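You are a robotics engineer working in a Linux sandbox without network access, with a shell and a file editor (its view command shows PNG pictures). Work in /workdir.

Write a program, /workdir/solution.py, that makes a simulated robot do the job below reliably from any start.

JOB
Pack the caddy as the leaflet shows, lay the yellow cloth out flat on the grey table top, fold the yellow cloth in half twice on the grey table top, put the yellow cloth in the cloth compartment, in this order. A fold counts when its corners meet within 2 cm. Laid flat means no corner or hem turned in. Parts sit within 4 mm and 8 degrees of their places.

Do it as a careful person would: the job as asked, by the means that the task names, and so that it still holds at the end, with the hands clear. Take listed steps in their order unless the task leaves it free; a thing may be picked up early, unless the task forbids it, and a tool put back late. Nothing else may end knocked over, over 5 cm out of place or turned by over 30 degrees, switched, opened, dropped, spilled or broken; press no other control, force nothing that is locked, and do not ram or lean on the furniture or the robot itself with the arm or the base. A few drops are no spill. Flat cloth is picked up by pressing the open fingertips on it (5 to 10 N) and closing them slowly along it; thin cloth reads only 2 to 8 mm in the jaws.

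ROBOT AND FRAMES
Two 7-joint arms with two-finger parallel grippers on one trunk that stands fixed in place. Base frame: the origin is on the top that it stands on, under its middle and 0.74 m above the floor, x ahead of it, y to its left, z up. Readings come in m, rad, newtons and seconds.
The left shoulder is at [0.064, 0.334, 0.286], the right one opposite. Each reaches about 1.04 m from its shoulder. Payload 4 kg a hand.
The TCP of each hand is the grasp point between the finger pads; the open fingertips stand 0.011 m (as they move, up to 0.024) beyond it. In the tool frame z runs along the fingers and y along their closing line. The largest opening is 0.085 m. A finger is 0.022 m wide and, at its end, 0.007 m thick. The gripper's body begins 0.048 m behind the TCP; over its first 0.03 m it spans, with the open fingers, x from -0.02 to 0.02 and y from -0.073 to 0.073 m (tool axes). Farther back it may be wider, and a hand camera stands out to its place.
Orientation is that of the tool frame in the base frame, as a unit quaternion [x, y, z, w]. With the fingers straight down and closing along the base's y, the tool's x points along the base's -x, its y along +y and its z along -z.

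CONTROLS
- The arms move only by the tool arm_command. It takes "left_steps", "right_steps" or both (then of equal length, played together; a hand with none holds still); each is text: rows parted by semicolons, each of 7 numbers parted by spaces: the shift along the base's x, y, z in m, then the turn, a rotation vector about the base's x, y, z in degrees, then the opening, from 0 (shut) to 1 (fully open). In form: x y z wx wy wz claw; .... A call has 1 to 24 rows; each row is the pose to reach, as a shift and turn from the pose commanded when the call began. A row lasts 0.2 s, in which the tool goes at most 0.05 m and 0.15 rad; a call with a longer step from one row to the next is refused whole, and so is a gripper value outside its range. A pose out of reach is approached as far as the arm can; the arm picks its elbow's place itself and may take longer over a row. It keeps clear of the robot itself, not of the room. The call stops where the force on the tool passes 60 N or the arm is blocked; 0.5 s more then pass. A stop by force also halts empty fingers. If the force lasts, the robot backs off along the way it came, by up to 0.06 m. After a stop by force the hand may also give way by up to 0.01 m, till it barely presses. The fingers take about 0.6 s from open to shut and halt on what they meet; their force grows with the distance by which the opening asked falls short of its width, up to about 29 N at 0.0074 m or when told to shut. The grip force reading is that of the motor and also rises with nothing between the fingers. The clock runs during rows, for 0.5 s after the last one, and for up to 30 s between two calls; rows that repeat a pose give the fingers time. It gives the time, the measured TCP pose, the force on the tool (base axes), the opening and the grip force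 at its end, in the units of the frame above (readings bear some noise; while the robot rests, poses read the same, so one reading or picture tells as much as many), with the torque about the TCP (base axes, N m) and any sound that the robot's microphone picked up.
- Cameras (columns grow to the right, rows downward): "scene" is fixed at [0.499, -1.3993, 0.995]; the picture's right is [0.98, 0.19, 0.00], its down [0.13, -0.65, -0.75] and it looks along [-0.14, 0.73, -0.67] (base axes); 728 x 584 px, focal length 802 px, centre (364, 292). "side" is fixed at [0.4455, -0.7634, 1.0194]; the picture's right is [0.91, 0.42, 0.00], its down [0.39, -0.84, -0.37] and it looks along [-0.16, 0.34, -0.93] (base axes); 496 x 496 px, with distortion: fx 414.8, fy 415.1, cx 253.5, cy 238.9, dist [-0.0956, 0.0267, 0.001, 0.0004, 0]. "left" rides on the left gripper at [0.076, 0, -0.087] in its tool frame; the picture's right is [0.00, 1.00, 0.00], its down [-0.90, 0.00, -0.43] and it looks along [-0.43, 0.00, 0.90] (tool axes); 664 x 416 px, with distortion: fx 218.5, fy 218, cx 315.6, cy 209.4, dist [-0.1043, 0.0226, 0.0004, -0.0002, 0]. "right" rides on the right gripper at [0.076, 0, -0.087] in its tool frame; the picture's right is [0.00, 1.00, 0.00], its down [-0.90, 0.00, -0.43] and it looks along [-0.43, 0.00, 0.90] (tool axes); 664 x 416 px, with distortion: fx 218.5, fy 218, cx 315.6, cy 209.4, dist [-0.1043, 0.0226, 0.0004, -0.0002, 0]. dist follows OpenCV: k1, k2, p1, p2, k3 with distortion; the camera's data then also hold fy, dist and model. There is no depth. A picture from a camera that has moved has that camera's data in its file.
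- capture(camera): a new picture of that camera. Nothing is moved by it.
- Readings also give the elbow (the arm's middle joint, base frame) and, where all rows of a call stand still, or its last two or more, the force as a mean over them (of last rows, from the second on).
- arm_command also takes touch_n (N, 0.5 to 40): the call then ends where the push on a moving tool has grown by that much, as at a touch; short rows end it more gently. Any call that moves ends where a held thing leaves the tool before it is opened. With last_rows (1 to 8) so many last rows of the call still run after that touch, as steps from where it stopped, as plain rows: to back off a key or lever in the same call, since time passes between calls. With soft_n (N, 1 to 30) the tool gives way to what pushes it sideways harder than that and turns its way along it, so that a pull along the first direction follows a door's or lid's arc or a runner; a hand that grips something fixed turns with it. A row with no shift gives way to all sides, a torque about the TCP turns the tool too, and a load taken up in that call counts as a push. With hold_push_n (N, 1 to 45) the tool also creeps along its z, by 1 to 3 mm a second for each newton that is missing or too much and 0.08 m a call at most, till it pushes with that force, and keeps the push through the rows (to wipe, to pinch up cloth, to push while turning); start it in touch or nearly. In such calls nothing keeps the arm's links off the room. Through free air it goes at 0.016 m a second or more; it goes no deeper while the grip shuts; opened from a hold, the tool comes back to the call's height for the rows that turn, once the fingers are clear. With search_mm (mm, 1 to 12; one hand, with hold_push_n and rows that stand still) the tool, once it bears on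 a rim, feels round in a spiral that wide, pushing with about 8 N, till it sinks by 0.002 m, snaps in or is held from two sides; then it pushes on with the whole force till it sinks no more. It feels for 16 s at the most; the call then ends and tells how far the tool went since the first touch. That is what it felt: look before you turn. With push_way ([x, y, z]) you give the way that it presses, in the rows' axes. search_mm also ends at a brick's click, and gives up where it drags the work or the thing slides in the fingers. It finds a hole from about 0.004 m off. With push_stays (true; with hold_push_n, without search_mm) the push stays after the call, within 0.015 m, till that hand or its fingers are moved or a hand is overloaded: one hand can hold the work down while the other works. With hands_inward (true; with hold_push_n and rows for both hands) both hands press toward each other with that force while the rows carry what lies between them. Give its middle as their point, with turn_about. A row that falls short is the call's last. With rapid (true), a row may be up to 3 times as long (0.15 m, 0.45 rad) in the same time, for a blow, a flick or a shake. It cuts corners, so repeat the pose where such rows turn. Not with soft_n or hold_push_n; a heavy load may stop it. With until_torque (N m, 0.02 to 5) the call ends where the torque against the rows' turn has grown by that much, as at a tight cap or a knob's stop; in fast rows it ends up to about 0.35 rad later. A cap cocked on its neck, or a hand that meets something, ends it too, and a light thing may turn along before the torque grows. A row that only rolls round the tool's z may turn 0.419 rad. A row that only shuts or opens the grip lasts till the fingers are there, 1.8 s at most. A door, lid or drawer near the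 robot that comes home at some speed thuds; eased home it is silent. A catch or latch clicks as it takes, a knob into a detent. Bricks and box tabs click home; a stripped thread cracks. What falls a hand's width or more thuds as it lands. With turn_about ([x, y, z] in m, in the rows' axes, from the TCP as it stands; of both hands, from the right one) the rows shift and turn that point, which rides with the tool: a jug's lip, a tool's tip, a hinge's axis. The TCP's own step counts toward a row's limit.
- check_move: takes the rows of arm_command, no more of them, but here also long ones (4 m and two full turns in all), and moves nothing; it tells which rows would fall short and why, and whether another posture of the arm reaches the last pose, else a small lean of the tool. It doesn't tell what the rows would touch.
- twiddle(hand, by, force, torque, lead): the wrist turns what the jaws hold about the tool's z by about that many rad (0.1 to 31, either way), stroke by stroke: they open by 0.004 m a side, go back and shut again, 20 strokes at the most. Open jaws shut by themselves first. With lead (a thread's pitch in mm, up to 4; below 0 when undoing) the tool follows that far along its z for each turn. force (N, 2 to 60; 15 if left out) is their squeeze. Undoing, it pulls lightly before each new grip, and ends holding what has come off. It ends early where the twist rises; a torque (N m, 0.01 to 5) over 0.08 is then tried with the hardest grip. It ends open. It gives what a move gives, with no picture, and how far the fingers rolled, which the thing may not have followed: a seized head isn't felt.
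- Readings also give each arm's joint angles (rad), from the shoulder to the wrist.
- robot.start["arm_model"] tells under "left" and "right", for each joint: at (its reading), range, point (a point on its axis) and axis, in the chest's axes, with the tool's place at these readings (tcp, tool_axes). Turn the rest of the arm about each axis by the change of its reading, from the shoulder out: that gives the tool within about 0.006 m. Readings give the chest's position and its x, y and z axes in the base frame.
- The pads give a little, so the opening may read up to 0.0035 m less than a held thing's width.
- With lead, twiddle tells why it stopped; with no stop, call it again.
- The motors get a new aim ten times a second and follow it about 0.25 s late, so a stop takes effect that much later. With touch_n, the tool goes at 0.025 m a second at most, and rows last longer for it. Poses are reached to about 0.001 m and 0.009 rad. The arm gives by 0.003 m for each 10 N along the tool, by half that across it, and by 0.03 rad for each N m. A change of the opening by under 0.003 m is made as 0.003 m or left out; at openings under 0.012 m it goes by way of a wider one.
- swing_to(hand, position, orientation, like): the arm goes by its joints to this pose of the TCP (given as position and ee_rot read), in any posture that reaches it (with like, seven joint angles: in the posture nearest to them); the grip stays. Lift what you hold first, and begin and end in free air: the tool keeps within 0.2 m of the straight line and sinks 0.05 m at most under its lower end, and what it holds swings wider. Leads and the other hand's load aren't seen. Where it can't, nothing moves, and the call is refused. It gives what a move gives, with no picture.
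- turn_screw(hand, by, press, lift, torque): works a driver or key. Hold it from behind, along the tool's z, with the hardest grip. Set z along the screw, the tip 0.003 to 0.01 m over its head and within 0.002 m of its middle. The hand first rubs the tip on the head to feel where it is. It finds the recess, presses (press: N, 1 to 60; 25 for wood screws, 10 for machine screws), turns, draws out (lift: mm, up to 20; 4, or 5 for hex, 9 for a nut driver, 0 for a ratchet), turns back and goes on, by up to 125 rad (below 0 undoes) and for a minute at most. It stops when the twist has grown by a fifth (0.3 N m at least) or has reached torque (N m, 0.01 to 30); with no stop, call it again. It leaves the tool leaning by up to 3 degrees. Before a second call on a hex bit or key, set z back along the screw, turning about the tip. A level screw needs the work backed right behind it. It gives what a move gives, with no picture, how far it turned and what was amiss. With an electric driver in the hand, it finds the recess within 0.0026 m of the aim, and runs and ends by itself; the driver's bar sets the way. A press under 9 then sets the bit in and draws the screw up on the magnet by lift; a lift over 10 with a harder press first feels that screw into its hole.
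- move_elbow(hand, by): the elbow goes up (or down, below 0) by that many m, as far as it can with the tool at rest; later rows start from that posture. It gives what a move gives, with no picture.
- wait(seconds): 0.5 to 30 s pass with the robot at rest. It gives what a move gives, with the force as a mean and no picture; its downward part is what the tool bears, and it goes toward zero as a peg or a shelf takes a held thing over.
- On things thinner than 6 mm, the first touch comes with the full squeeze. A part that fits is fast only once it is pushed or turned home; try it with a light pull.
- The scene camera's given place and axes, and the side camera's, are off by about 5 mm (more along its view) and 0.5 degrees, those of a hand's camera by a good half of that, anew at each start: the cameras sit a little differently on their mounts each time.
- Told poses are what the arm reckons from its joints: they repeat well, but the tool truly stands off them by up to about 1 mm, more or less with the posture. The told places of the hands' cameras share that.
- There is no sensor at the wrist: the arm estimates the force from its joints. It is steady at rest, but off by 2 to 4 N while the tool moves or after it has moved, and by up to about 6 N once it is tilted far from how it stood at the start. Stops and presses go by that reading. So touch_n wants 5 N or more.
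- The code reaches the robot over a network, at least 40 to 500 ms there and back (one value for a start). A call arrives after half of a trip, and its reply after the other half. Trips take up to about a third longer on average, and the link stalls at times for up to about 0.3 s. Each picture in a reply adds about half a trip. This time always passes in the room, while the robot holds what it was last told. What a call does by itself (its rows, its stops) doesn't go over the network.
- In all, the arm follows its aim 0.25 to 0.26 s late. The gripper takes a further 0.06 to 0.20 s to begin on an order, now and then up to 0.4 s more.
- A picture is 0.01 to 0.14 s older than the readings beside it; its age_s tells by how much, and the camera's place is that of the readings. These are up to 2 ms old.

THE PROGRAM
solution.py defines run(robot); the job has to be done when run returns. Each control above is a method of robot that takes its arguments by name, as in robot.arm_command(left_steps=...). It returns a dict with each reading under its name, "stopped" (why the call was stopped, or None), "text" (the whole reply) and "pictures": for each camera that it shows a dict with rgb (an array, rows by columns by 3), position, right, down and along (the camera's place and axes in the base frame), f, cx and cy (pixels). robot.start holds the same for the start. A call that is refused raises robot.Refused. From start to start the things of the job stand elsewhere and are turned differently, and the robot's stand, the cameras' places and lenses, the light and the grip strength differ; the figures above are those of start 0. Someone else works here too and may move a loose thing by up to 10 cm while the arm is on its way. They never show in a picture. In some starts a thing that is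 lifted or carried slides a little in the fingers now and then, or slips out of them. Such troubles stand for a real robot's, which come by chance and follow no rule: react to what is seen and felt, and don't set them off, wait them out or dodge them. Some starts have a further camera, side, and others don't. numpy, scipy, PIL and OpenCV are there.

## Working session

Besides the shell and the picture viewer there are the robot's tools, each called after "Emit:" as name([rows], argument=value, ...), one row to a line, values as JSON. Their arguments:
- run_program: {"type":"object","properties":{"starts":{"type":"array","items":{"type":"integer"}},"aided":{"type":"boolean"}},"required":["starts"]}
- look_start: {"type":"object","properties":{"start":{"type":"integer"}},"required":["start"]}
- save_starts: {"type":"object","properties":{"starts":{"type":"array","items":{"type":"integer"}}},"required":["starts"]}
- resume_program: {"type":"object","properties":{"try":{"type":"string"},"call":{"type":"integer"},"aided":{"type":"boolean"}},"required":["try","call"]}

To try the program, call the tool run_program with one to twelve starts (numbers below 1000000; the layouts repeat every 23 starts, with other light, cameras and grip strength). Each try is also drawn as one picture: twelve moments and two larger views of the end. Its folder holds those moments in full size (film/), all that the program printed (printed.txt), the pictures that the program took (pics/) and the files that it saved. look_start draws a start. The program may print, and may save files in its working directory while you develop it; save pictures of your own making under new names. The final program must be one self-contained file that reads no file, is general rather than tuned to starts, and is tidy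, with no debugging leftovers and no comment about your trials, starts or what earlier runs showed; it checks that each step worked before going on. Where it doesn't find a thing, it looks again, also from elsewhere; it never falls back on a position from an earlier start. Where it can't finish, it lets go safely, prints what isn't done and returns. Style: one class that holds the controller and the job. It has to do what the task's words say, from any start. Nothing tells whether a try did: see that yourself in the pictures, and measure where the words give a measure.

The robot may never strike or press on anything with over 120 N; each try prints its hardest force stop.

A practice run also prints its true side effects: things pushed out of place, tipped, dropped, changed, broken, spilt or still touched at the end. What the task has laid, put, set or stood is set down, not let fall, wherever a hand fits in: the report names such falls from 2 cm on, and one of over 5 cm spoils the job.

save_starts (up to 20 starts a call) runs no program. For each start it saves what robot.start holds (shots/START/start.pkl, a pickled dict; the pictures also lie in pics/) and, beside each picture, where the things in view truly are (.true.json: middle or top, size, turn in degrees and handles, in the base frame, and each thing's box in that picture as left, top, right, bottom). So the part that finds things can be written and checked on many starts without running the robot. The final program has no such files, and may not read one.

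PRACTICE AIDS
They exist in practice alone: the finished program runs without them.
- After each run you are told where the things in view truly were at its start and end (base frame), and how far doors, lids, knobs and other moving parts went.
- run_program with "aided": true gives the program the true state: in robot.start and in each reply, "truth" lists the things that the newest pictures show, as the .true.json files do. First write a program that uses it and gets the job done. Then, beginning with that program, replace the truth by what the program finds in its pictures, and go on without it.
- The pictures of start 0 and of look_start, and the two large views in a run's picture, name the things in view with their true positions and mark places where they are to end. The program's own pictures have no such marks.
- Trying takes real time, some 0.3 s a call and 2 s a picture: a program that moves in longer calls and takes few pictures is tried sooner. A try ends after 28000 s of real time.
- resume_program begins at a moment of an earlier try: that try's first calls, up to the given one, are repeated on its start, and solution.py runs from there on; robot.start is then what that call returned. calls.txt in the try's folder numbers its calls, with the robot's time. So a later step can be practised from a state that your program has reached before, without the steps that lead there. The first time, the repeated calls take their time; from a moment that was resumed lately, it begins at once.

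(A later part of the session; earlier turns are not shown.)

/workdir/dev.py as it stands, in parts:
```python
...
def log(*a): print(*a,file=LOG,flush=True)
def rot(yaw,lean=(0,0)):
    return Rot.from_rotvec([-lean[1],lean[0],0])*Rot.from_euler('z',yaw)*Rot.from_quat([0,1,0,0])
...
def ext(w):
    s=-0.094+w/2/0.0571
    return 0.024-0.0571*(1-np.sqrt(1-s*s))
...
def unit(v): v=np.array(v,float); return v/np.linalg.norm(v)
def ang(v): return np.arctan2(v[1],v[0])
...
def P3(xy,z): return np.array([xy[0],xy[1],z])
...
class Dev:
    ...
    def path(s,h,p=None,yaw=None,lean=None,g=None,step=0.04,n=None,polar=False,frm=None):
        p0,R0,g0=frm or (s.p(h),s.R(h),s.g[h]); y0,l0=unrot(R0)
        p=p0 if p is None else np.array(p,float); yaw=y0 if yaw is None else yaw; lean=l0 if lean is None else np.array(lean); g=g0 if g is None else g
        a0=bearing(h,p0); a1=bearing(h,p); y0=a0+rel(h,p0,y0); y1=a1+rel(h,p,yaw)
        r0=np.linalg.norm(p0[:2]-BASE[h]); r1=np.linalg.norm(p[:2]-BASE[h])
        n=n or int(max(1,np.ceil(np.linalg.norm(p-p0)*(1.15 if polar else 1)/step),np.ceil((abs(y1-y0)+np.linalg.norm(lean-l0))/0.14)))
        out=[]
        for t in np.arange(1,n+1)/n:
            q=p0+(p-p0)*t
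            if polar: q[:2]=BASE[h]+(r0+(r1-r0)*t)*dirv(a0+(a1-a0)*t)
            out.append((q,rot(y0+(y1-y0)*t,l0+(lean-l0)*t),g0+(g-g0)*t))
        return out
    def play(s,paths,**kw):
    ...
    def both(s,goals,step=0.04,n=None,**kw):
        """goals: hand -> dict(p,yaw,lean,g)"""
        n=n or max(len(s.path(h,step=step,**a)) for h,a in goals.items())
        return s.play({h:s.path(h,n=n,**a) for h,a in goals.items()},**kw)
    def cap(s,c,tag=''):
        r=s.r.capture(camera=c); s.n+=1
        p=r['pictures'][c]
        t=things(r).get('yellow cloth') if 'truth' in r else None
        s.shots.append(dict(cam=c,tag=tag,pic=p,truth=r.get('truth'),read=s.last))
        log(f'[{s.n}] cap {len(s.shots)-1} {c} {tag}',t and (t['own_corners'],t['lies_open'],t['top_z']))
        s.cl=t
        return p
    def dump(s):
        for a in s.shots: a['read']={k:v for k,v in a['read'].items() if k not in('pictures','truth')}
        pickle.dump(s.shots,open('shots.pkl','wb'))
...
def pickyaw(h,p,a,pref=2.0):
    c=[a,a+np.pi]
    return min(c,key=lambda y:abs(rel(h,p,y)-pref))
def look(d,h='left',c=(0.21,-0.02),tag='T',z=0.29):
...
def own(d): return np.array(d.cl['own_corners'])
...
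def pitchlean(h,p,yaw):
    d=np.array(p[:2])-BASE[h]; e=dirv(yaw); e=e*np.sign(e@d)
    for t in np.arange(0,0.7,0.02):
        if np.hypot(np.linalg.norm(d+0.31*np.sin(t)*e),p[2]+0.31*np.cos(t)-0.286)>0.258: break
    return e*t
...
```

```bash
cd /workdir; python3 top.py '008' 3 'g|two|T1|laid'; cut -c1-150 runs/008*/log.txt | tail -26
```

```text
[5] t=61.1 rt=4.0 left p=[0.2565, 0.0226, 0.1024] e=[-0.8 -0.8  0.3] ae=0.2 F=[3.4, 2.1, 0.4] w=0.0389 gf=0.1 q=[1.0, 0.4, -0.0, 2.1, 0.0, 0.6, 1.7] 
[5] t=61.1 rt=4.0 right p=[0.1697, -0.1733, 0.1044] e=[ 0.  -0.1 -0. ] ae=0.1 F=[0.5, 0.8, 0.3] w=0.04 gf=0.0 q=[1.3, 0.3, 0.0, 2.4, 0.3, 0.7, -2.8] 
[6] t=62.2 rt=2.1 left p=[0.2574, 0.0231, 0.0242] e=[ 0.1 -0.3  0.1] ae=0.2 F=[1.7, -0.4, 0.2] w=0.0389 gf=0.1 q=[1.0, 0.6, 0.0, 2.1, -0.0, 0.4, 1.8] 
[6] t=62.2 rt=2.1 right p=[0.1693, -0.1737, 0.0259] e=[-0.4 -0.5 -0.5] ae=0.2 F=[-0.6, 2.1, 2.8] w=0.04 gf=0.1 q=[1.4, 0.6, 0.2, 2.5, 0.2, 0.4, -2.7] 
[7] t=66.4 rt=15.6 left p=[0.258, 0.0221, 0.0254] e=[ 0.6 -1.   1.2] ae=0.3 F=[1.4, 1.8, 6.6] w=0.0016 gf=15.0 q=[1.0, 0.6, 0.0, 2.1, -0.0, 0.4, 1.8] 
[7] t=66.4 rt=15.6 right p=[0.1697, -0.173, 0.0273] e=[0.4 0.7 1.4] ae=0.6 F=[0.4, 2.0, 4.5] w=0.0016 gf=19.1 q=[1.4, 0.6, 0.2, 2.5, 0.2, 0.4, -2.7] 
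[8] cap 1 left g ([[0.182, -0.208, 0.004], [0.292, 0.034, 0.014], [0.109, 0.186, 0.011], [0.185, -0.061, 0.004]], 0.55, 0.02)
[9] cap 2 right g ([[0.182, -0.208, 0.004], [0.292, 0.034, 0.014], [0.109, 0.186, 0.011], [0.185, -0.061, 0.004]], 0.55, 0.02)
[10] t=67.8 rt=6.8 left p=[0.2572, 0.0228, 0.1165] e=[-0.8  0.7 -3.5] ae=0.4 F=[2.2, 0.4, -1.1] w=0.0016 gf=15.4 q=[1.0, 0.4, -0.0, 2.1, 0.0, 0.7, 1.7
[10] t=67.8 rt=6.8 right p=[0.1699, -0.174, 0.1193] e=[ 0.2 -1.  -0.7] ae=0.1 F=[1.1, -0.8, 1.0] w=0.0016 gf=19.7 q=[1.4, 0.3, 0.2, 2.4, 0.2, 0.8, -2.
[11] t=70.7 rt=13.4 left p=[0.3601, 0.108, 0.3597] e=[ 0.1  0.5 -0.3] ae=0.2 F=[0.9, 1.1, 0.3] w=0.0016 gf=15.6 q=[0.7, 0.1, 0.1, 1.5, -0.0, 1.5, 1.7]
[11] t=70.7 rt=13.4 right p=[0.3592, -0.1274, 0.36] e=[-0.8  0.1  0. ] ae=0.2 F=[0.0, 0.3, -0.3] w=0.0016 gf=20.0 q=[0.9, 0.1, 0.4, 1.6, -0.0, 1.5, -1
[12] cap 3 side two ([[0.377, -0.147, 0.327], [0.363, 0.126, 0.359], [0.353, 0.153, 0.117], [0.318, -0.12, 0.112]], 0.2, 0.359)
[13] cap 4 left two ([[0.377, -0.147, 0.327], [0.363, 0.126, 0.359], [0.35, 0.153, 0.117], [0.326, -0.122, 0.112]], 0.19, 0.359)
[14] t=72.9 rt=7.0 left p=[0.3609, 0.1078, 0.271] e=[ 0.8 -0.2  1. ] ae=0.0 F=[3.0, 0.8, -1.1] w=0.0016 gf=15.1 q=[0.8, 0.2, 0.2, 1.8, -0.0, 1.2, 1.7]
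[14] t=72.9 rt=7.0 right p=[0.3596, -0.1267, 0.2701] e=[0.4 0.7 0.1] ae=0.0 F=[-0.9, 1.3, -0.4] w=0.0016 gf=19.4 q=[0.9, 0.2, 0.4, 1.8, -0.1, 1.2, -1.
[15] t=75.9 rt=16.1 left p=[0.0987, 0.1086, 0.0295] e=[-1.3  1.1 -0.5] ae=0.2 F=[4.3, 0.7, 1.1] w=0.0012 gf=14.1 q=[1.4, 0.5, 0.0, 2.5, -0.0, 0.2, 1.0
[15] t=75.9 rt=16.1 right p=[0.0997, -0.1283, 0.0292] e=[-0.3 -0.8 -0.8] ae=0.1 F=[-0.8, 0.9, 1.4] w=0.0016 gf=19.9 q=[1.5, 0.5, 0.1, 2.5, -0.2, 0.3, 
[16] cap 5 side laid ([[0.116, -0.154, 0.001], [0.105, 0.129, 0.025], [0.298, 0.159, 0.005], [0.307, -0.125, 0.008]], 0.75, 0.025)
[17] t=77.8 rt=6.5 left p=[0.1, 0.1078, 0.0294] e=[ 1.3 -0.8 -0.1] ae=0.2 F=[3.8, -0.5, -0.2] w=0.04 gf=0.1 q=[1.4, 0.5, 0.0, 2.5, -0.0, 0.2, 1.0] 
[17] t=77.8 rt=6.5 right p=[0.0998, -0.1285, 0.0293] e=[ 0.1 -0.2  0.1] ae=0.2 F=[-0.8, 0.2, 1.0] w=0.0404 gf=0.0 q=[1.5, 0.5, 0.1, 2.5, -0.2, 0.3, -2
[18] t=79.1 rt=3.4 left p=[0.0994, 0.1079, 0.1507] e=[-0.6  0.1  0.7] ae=0.1 F=[2.5, 2.1, -0.5] w=0.04 gf=0.1 q=[1.4, 0.1, -0.0, 2.3, -0.0, 0.8, 0.9] 
[18] t=79.1 rt=3.4 right p=[0.1001, -0.1283, 0.1508] e=[0.3 0.2 0.8] ae=0.2 F=[-1.5, 1.2, -0.5] w=0.0404 gf=0.0 q=[1.6, 0.2, 0.3, 2.3, -0.0, 0.8, -2.2
[19] t=82.5 rt=4.0 right p=[0.1899, -0.0192, 0.2899] e=[-0.1  0.8 -0.1] ae=0.4 F=[-1.7, 0.4, 0.7] w=0.0852 gf=0.0 q=[1.4, 0.1, 0.2, 1.8, -0.0, 1.2, -1
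[19] t=82.5 rt=4.0 left p=[0.3595, 0.1691, 0.3493] e=[-0.5 -0.9 -0.7] ae=0.4 F=[3.3, 1.6, -0.6] w=0.04 gf=0.1 q=[0.8, 0.1, 0.4, 1.7, -0.0, 1.4, 1.2] 
[20] cap 6 right T1 ([[0.135, -0.144, 0.001], [0.117, 0.116, 0.04], [0.297, 0.158, 0.005], [0.307, -0.125, 0.008]], 0.74, 0.04)
```

View /workdir/v/a.png

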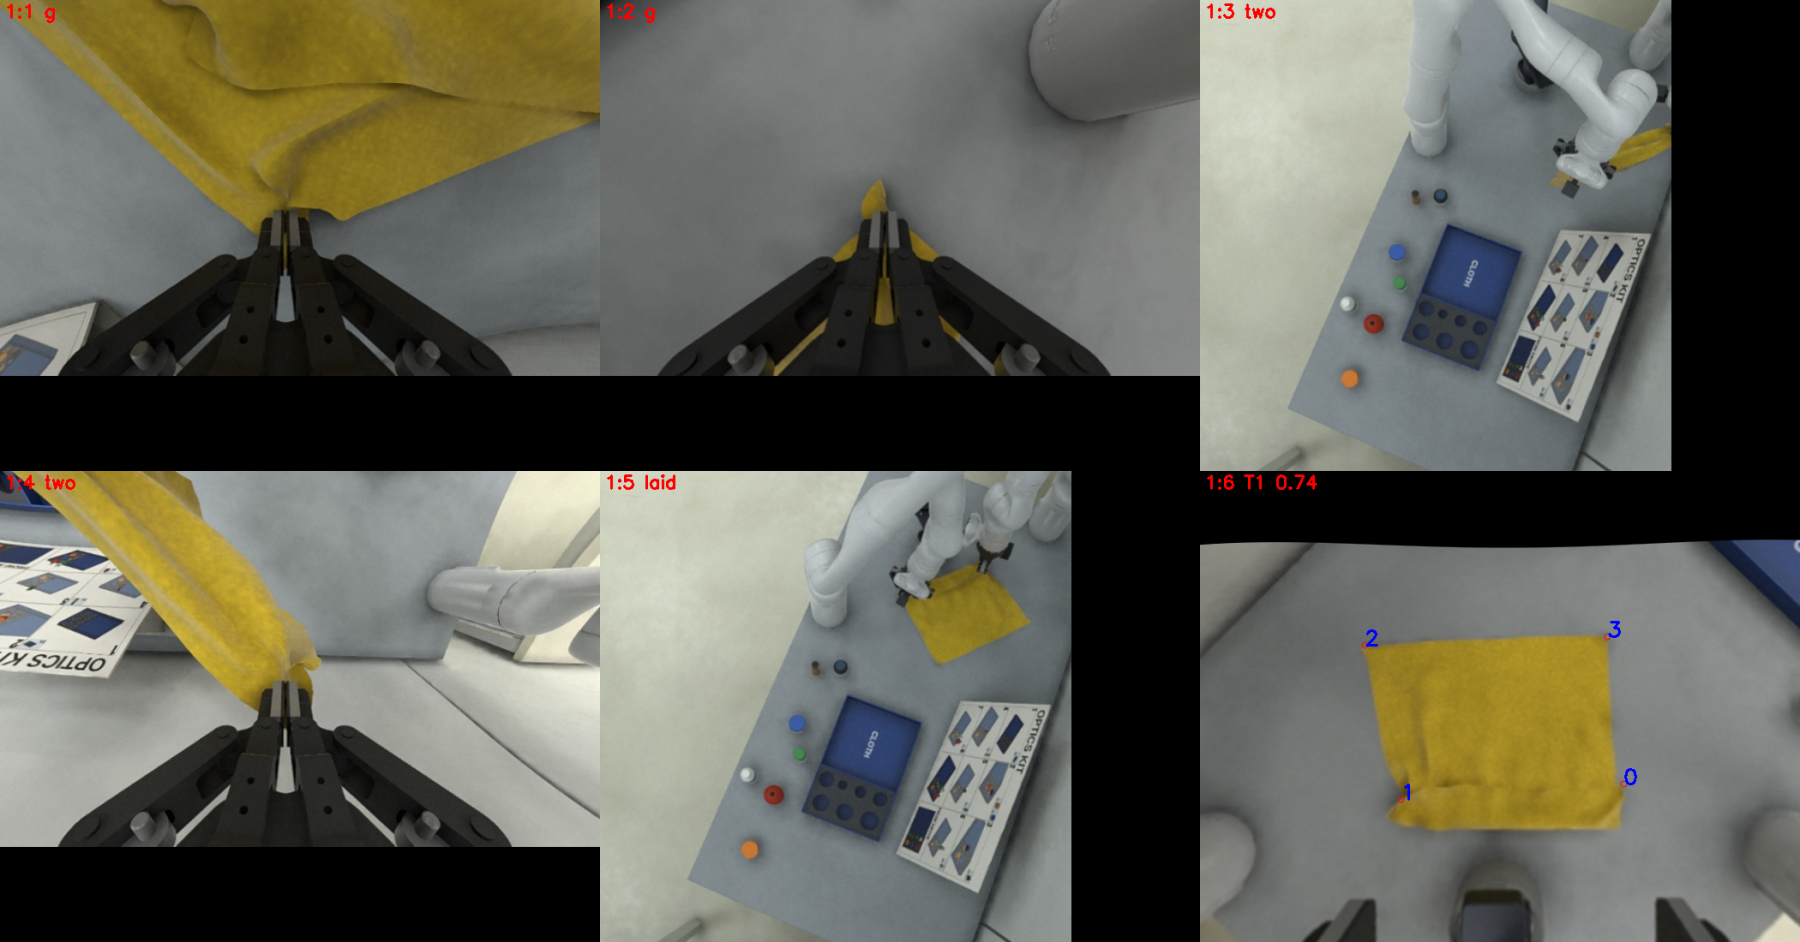

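```bash
cd /workdir; cat >> dev.py <<'E'
L=0.285
def tip_pose(h,tip,yaw,w,lean=None):
    lean=pitchlean(h,P3(tip,tip[2]+0.025),yaw) if lean is None else np.array(lean)
    R=rot(yaw,lean)
    return np.array(tip)+[0,0,0.011*np.sin(np.linalg.norm(lean))]-R.apply([0,0,ext(w)]),R
def tip(d,h): 
    R=d.R(h); return d.p(h)+R.apply([0,0,0.024])-[0,0,0.011*abs(R.apply([1,0,0])[2])]
def pinch3(d,G,w=0.04,push=7,n=6,hover=0.06):
    """G: hand -> (xy,yaw,slide[,lean])"""
    A={}
    for h,g in G.items():
        lean=g[3] if len(g)>3 else pitchlean(h,P3(g[0],0.025),g[1])
        A[h]=(tip_pose(h,P3(g[0],0),g[1],w,lean)[0],g[1],lean)
    if hover: d.both({h:dict(p=p+[0,0,hover],yaw=y,lean=l,g=w,polar=True) for h,(p,y,l) in A.items()})
    d.both({h:dict(p=p+[0,0,0.002],yaw=y,lean=l,g=w) for h,(p,y,l) in A.items()})
    gs=[w,w]+list(np.linspace(w,0.008,n)[1:])+[0]
    d.play({h:[(d.p(h)+P3(G[h][2],0)*(1-g/w),d.R(h),g) for g in gs] for h in A},hold_push_n=push)
    return [d.last[h+'_width'] for h in A]
def carry(d,W,step=0.025,**kw):
    """W: hand -> list of (tip,yaw,lean)"""
    paths={h:[] for h in W}; frm={h:(d.p(h),d.R(h),d.g[h]) for h in W}
    for k in range(len(next(iter(W.values())))):
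        goal={}
        for h in W:
            t,y,l=W[h][k]; l=pitchlean(h,P3(t,t[2]+0.025),y) if l is None else l
            goal[h]=dict(p=tip_pose(h,t,y,0,l)[0],yaw=y,lean=l)
        n=max(len(d.path(h,step=step,frm=frm[h],**goal[h])) for h in W)
        for h in W: paths[h]+=d.path(h,n=n,frm=frm[h],**goal[h]); frm[h]=paths[h][-1]
    return d.play(paths,**kw)
def release(d,S,w=0.04,n=4,up=0.1,**kw):
    d.play({h:[(d.p(h)+P3(S[h],0)*t,d.R(h),w*t) for t in np.arange(1,n+1)/n] for h in S},**kw)
    d.both({h:dict(p=d.p(h)+[0,0,up]) for h in S})
E
cat > solution.py <<'E'
import sys, os, traceback
sys.path.insert(0,'/workdir')
from dev import *
def grabP(d,C,il,ir,w):
    e=unit(C[ir]-C[il]); t=np.array([-e[1],e[0]]); t*=np.sign(t@(C.mean(0)-C[il]))
    G={}
    for h,i,s in(('left',il,1),('right',ir,-1)):
        p=C[i]+s*e*(w/2+0.006)+t*0.011
        G[h]=(p,pickyaw(h,p,ang(t),1.6 if h=='left' else 3.0),s*e*w/2)
    log('widths',pinch3(d,G,w))
    return G,e,t
def job(d):
    d.cap('right','T'); C=own(d)[:,:2]; w=0.034
    G,e,t=grabP(d,C,2,3,w)
    d.cap('left','g');d.cap('right','g')
    half=np.linalg.norm(tip(d,'left')-tip(d,'right'))/2
    S={'left':1,'right':-1}
    def way(pts): return {h:[(np.array([x,-0.025+S[h]*half,z]),G[h][1],None) for x,z in pts] for h in H}
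    carry(d,way([(0.27,0.1),(0.13,0.33)]),step=0.03); d.cap('side','two'); d.cap('scene','two')
    carry(d,way([(0.12,0.27),(0.15,0.2),(0.33,0.03),(0.365,0.004)]),step=0.025)
    d.cap('left','laid');d.cap('right','laid')
    release(d,{h:np.array([0,S[h]*w/2]) for h in H},w)
    look(d,'right',(0.23,-0.02),tag='T1')
    C=own(d)[:,:2]
    G,e,t=grabP(d,C,2,3,w)
    A={h:tip(d,h)[:2] for h in H}; B={'left':C[1]+e*(w+0.006)-t*0.011,'right':C[0]-e*(w+0.006)-t*0.011}
    W={h:[(P3(A[h]+(B[h]-A[h])*s,z),G[h][1],None) for s,z in((0.05,0.04),(0.2,0.085),(0.5,0.11),(0.8,0.08),(0.95,0.035),(1,0.008))] for h in H}
    carry(d,W,step=0.02)
    d.cap('left','laid');d.cap('right','laid')
    release(d,{h:-G[h][2] for h in H},w)
    look(d,'right',(0.2,-0.02),tag='T2')
def run(robot):
    d=Dev(robot)
    try: job(d)
    except Exception: traceback.print_exc()
    d.dump()
E
```

```text
(no output)
```

Emit:
resume_program(try="008_start1", call=20, aided=true)

```text
start 1: the program ran to its end; ended at 61 s after 15 calls; force stops 0; side effects: none; picture: runs/009_start1/film.png
truly, at the start (base frame, m): optics caddy middle [0.478, -0.413, 0.014], turned -44.0 degrees; air blower middle [0.458, -0.642, 0.049], turned -95.0 degrees; lens cleaner bottle middle [0.391, -0.681, 0.044], turned -72.0 degrees; swab tube middle [0.394, -0.546, 0.04], turned 126.0 degrees; lens brush middle [0.202, -0.426, 0.037], turned -111.0 degrees; magnifying loupe middle [0.222, -0.365, 0.022], turned 23.0 degrees; blue cover glass pot middle [0.315, -0.522, 0.018], turned 127.0 degrees; orange cover glass pot middle [0.558, -0.744, 0.018], turned -14.0 degrees; yellow cloth middle [0.204, -0.168, 0.019], its own corners [[0.109, -0.147, 0.001], [0.204, -0.171, 0.001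], [0.333, -0.166, 0.001], [0.2, -0.229, 0.001]], 21% lying open; grey table top top [0.354, -0.212, 0.0], turned -45.0 degrees; cloth compartment top [0.433, -0.37, 0.006], turned -44.0 degrees; leaflet middle [0.634, -0.201, 0.133], turned -47.0 degrees
truly, at the end (base frame, m): optics caddy middle [0.478, -0.413, 0.014], turned -44.0 degrees; air blower middle [0.458, -0.642, 0.049], turned -95.0 degrees; lens cleaner bottle middle [0.391, -0.681, 0.044], turned -72.0 degrees; swab tube middle [0.394, -0.546, 0.04], turned 126.0 degrees; lens brush middle [0.202, -0.426, 0.037], turned -111.0 degrees; magnifying loupe middle [0.222, -0.365, 0.022], turned 23.0 degrees; blue cover glass pot middle [0.315, -0.522, 0.018], turned 127.0 degrees; orange cover glass pot middle [0.558, -0.744, 0.018], turned -14.0 degrees; yellow cloth middle [0.296, -0.129, 0.01], its own corners [[0.139, -0.087, 0.016], [0.3, -0.103, 0.002], [0.342, -0.118, 0.001], [0.293, -0.115, 0.001]], 36% lying open; grey table top top [0.354, -0.212, 0.0], turned -45.0 degrees; cloth compartment top [0.433, -0.37, 0.006], turned -44.0 degrees; leaflet middle [0.634, -0.201, 0.133], turned -47.0 degrees
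Traceback (most recent call last):
  File "solution.py", line 34, in run
    try: job(d)
         ~~~^^^
  File "solution.py", line 23, in job
    look(d,'right',(0.23,-0.02),tag='T1')
    ~~~~^^^^^^^^^^^^^^^^^^^^^^^^^^^^^^^^^
  File "/workdir/dev.py", line 115, in look
    d.play({h:d.path(h,p,y,(0,0),0.085,polar=True,n=n),o:d.path(o,park,bearing(o,park)+2.0,(0,0),polar=True,n=n)})
    ~~~~~~^^^^^^^^^^^^^^^^^^^^^^^^^^^^^^^^^^^^^^^^^^^^^^^^^^^^^^^^^^^^^^^^^^^^^^^^^^^^^^^^^^^^^^^^^^^^^^^^^^^^^^^^
  File "/workdir/dev.py", line 55, in play
    s.last=r=s.r.arm_command(**args,**kw); s.n+=1
             ~~~~~~~~~~~~~~~^^^^^^^^^^^^^
Refused: row 1 steps farther than a row can; nothing moved
```

```bash
cd /workdir; head -3 runs/008*/calls.txt; wc -l runs/008*/calls.txt; python3 top.py '009' 4 ; grep -E 'cap|widths|stopp' runs/009*/log.txt | cut -c1-170
```

```text
1 3.2 s arm_command
2 5.4 s arm_command
3 5.5 s capture
48 runs/008_start1/calls.txt
[1] cap 0 right T ([[0.301, -0.178, 0.172], [0.35, 0.053, 0.122], [0.34, 0.198, 0.304], [0.364, -0.058, 0.247]], 0.2, 0.311)
widths [0.0, 0.0019]
[5] cap 1 left g ([[0.326, -0.155, 0.004], [0.373, 0.027, 0.001], [0.412, 0.059, 0.017], [0.356, -0.095, 0.001]], 0.33, 0.029)
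[6] cap 2 right g ([[0.326, -0.155, 0.004], [0.373, 0.027, 0.001], [0.412, 0.059, 0.017], [0.356, -0.095, 0.001]], 0.33, 0.029)
[8] cap 3 side two ([[0.059, -0.128, 0.114], [0.168, -0.098, 0.191], [0.195, -0.11, 0.246], [0.174, -0.108, 0.168]], 0.14, 0.346)
[9] cap 4 scene two ([[0.06, -0.131, 0.114], [0.168, -0.098, 0.191], [0.195, -0.11, 0.246], [0.174, -0.107, 0.168]], 0.14, 0.346)
[11] cap 5 left laid ([[0.137, -0.088, 0.016], [0.296, -0.097, 0.001], [0.348, -0.12, 0.0], [0.289, -0.109, 0.001]], 0.34, 0.034)
[12] cap 6 right laid ([[0.137, -0.088, 0.016], [0.296, -0.097, 0.001], [0.348, -0.12, 0.0], [0.289, -0.109, 0.001]], 0.34, 0.034)
```

View /workdir/v/a.png

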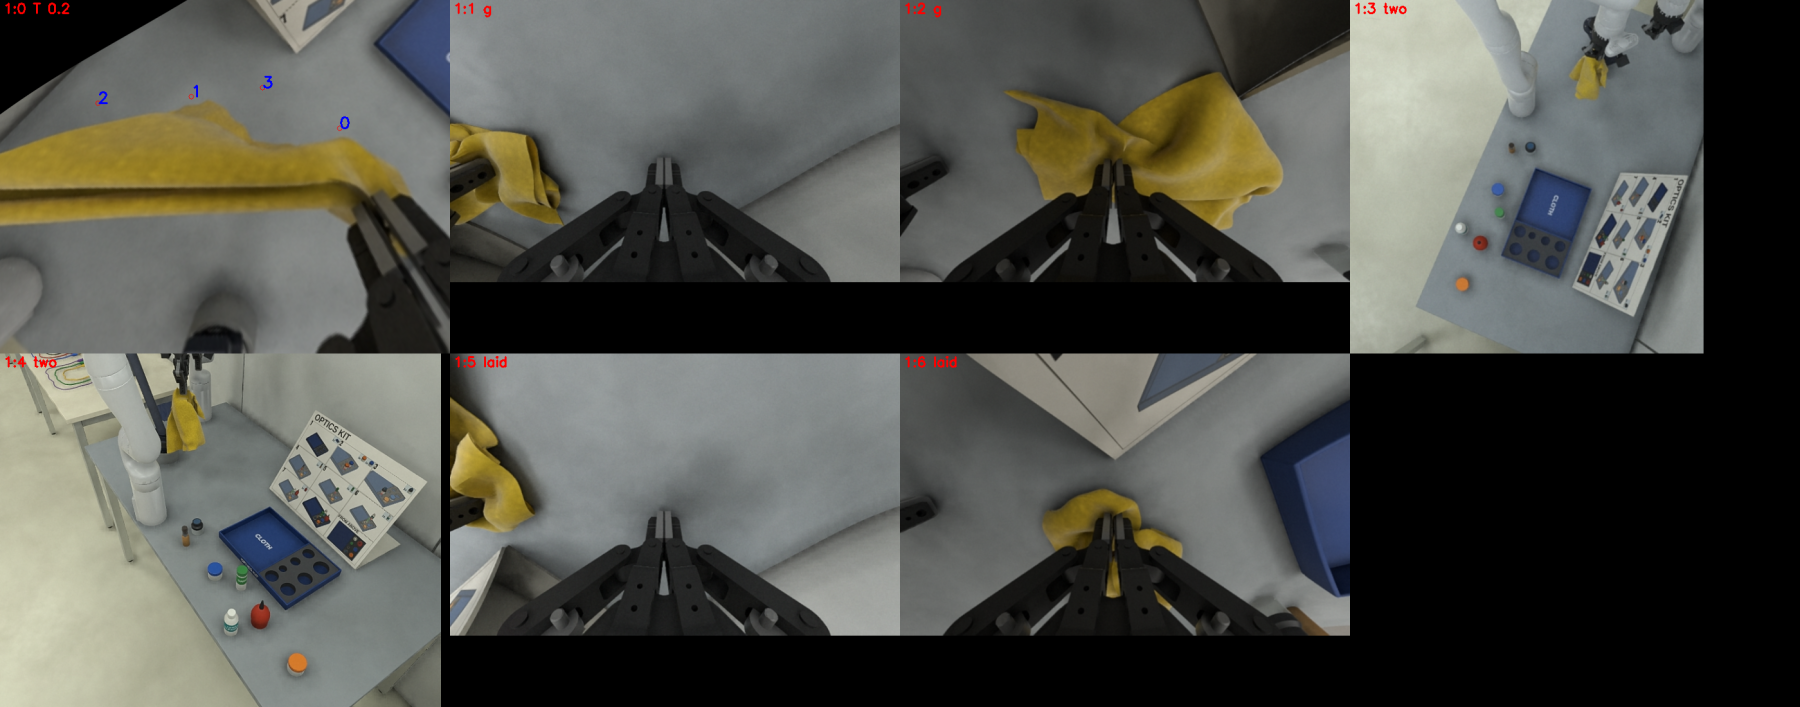

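```bash
cd /workdir; python3 - <<'E'
s=open('dev.py').read()
s=s.replace("n=n or int(max(1,np.ceil(np.linalg.norm(p-p0)*(1.15 if polar else 1)/step)","n=n or int(max(1,np.ceil((np.linalg.norm([r1-r0,max(r0,r1)*(a1-a0),p[2]-p0[2]]) if polar else np.linalg.norm(p-p0))/step)")
open('dev.py','w').write(s)
E
```

```text
(no output)
```

Emit:
resume_program(try="008_start1", call=48, aided=true)

```text
start 1: the program ran to its end; ended at 100 s after 15 calls; force stops 0; side effects: none; picture: runs/010_start1/film.png
truly, at the start (base frame, m): optics caddy middle [0.478, -0.413, 0.014], turned -44.0 degrees; air blower middle [0.458, -0.642, 0.049], turned -95.0 degrees; lens cleaner bottle middle [0.391, -0.681, 0.044], turned -72.0 degrees; swab tube middle [0.394, -0.546, 0.04], turned 126.0 degrees; lens brush middle [0.202, -0.426, 0.037], turned -111.0 degrees; magnifying loupe middle [0.222, -0.365, 0.022], turned 23.0 degrees; blue cover glass pot middle [0.315, -0.522, 0.018], turned 127.0 degrees; orange cover glass pot middle [0.558, -0.744, 0.018], turned -14.0 degrees; yellow cloth middle [0.204, -0.168, 0.019], its own corners [[0.109, -0.147, 0.001], [0.204, -0.171, 0.001], [0.333, -0.166, 0.001], [0.2, -0.229, 0.001]], 21% lying open; grey table top top [0.354, -0.212, 0.0], turned -45.0 degrees; cloth compartment top [0.433, -0.37, 0.006], turned -44.0 degrees; leaflet middle [0.634, -0.201, 0.133], turned -47.0 degrees
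truly, at the end (base frame, m): optics caddy middle [0.478, -0.413, 0.014], turned -44.0 degrees; air blower middle [0.458, -0.642, 0.049], turned -95.0 degrees; lens cleaner bottle middle [0.391, -0.681, 0.044], turned -72.0 degrees; swab tube middle [0.394, -0.546, 0.04], turned 126.0 degrees; lens brush middle [0.202, -0.426, 0.037], turned -111.0 degrees; magnifying loupe middle [0.222, -0.365, 0.022], turned 23.0 degrees; blue cover glass pot middle [0.315, -0.522, 0.018], turned 127.0 degrees; orange cover glass pot middle [0.558, -0.744, 0.018], turned -14.0 degrees; yellow cloth middle [0.242, -0.025, 0.003], its own corners [[0.102, -0.167, 0.006], [0.112, 0.117, 0.001], [0.352, 0.108, 0.006], [0.378, -0.159, 0.002]], 93% lying open; grey table top top [0.354, -0.212, 0.0], turned -45.0 degrees; cloth compartment top [0.433, -0.37, 0.006], turned -44.0 degrees; leaflet middle [0.634, -0.201, 0.133], turned -47.0 degrees
Traceback (most recent call last):
  File "solution.py", line 34, in run
    try: job(d)
         ~~~^^^
  File "solution.py", line 23, in job
    look(d,'right',(0.23,-0.02),tag='T1')
    ~~~~^^^^^^^^^^^^^^^^^^^^^^^^^^^^^^^^^
  File "/workdir/dev.py", line 115, in look
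    d.play({h:d.path(h,p,y,(0,0),0.085,polar=True,n=n),o:d.path(o,park,bearing(o,park)+2.0,(0,0),polar=True,n=n)})
    ~~~~~~^^^^^^^^^^^^^^^^^^^^^^^^^^^^^^^^^^^^^^^^^^^^^^^^^^^^^^^^^^^^^^^^^^^^^^^^^^^^^^^^^^^^^^^^^^^^^^^^^^^^^^^^
  File "/workdir/dev.py", line 55, in play
    s.last=r=s.r.arm_command(**args,**kw); s.n+=1
             ~~~~~~~~~~~~~~~^^^^^^^^^^^^^
Refused: row 1 steps farther than a row can; nothing moved
```

```bash
cd /workdir; python3 top.py '010' 4 ; grep -E 'cap|widths|stopp' runs/010*/log.txt | cut -c1-170
```

```text
[1] cap 0 right T ([[0.135, -0.144, 0.001], [0.117, 0.116, 0.04], [0.297, 0.158, 0.005], [0.307, -0.125, 0.008]], 0.74, 0.04)
widths [0.0019, 0.0019]
[5] cap 1 left g ([[0.139, -0.144, 0.001], [0.121, 0.116, 0.041], [0.299, 0.127, 0.0], [0.308, -0.099, 0.001]], 0.68, 0.041)
[6] cap 2 right g ([[0.139, -0.144, 0.001], [0.121, 0.116, 0.041], [0.299, 0.127, 0.0], [0.308, -0.099, 0.001]], 0.68, 0.041)
[8] cap 3 side two ([[0.079, -0.167, 0.093], [0.105, 0.108, 0.106], [0.126, 0.095, 0.321], [0.143, -0.136, 0.316]], 0.22, 0.338)
[9] cap 4 scene two ([[0.095, -0.165, 0.091], [0.109, 0.112, 0.106], [0.126, 0.095, 0.321], [0.143, -0.136, 0.316]], 0.2, 0.338)
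[11] cap 5 left laid ([[0.102, -0.167, 0.006], [0.113, 0.117, 0.001], [0.351, 0.098, 0.003], [0.379, -0.139, 0.001]], 0.9, 0.015)
[12] cap 6 right laid ([[0.102, -0.167, 0.006], [0.113, 0.117, 0.001], [0.351, 0.098, 0.003], [0.379, -0.139, 0.001]], 0.9, 0.015)
```

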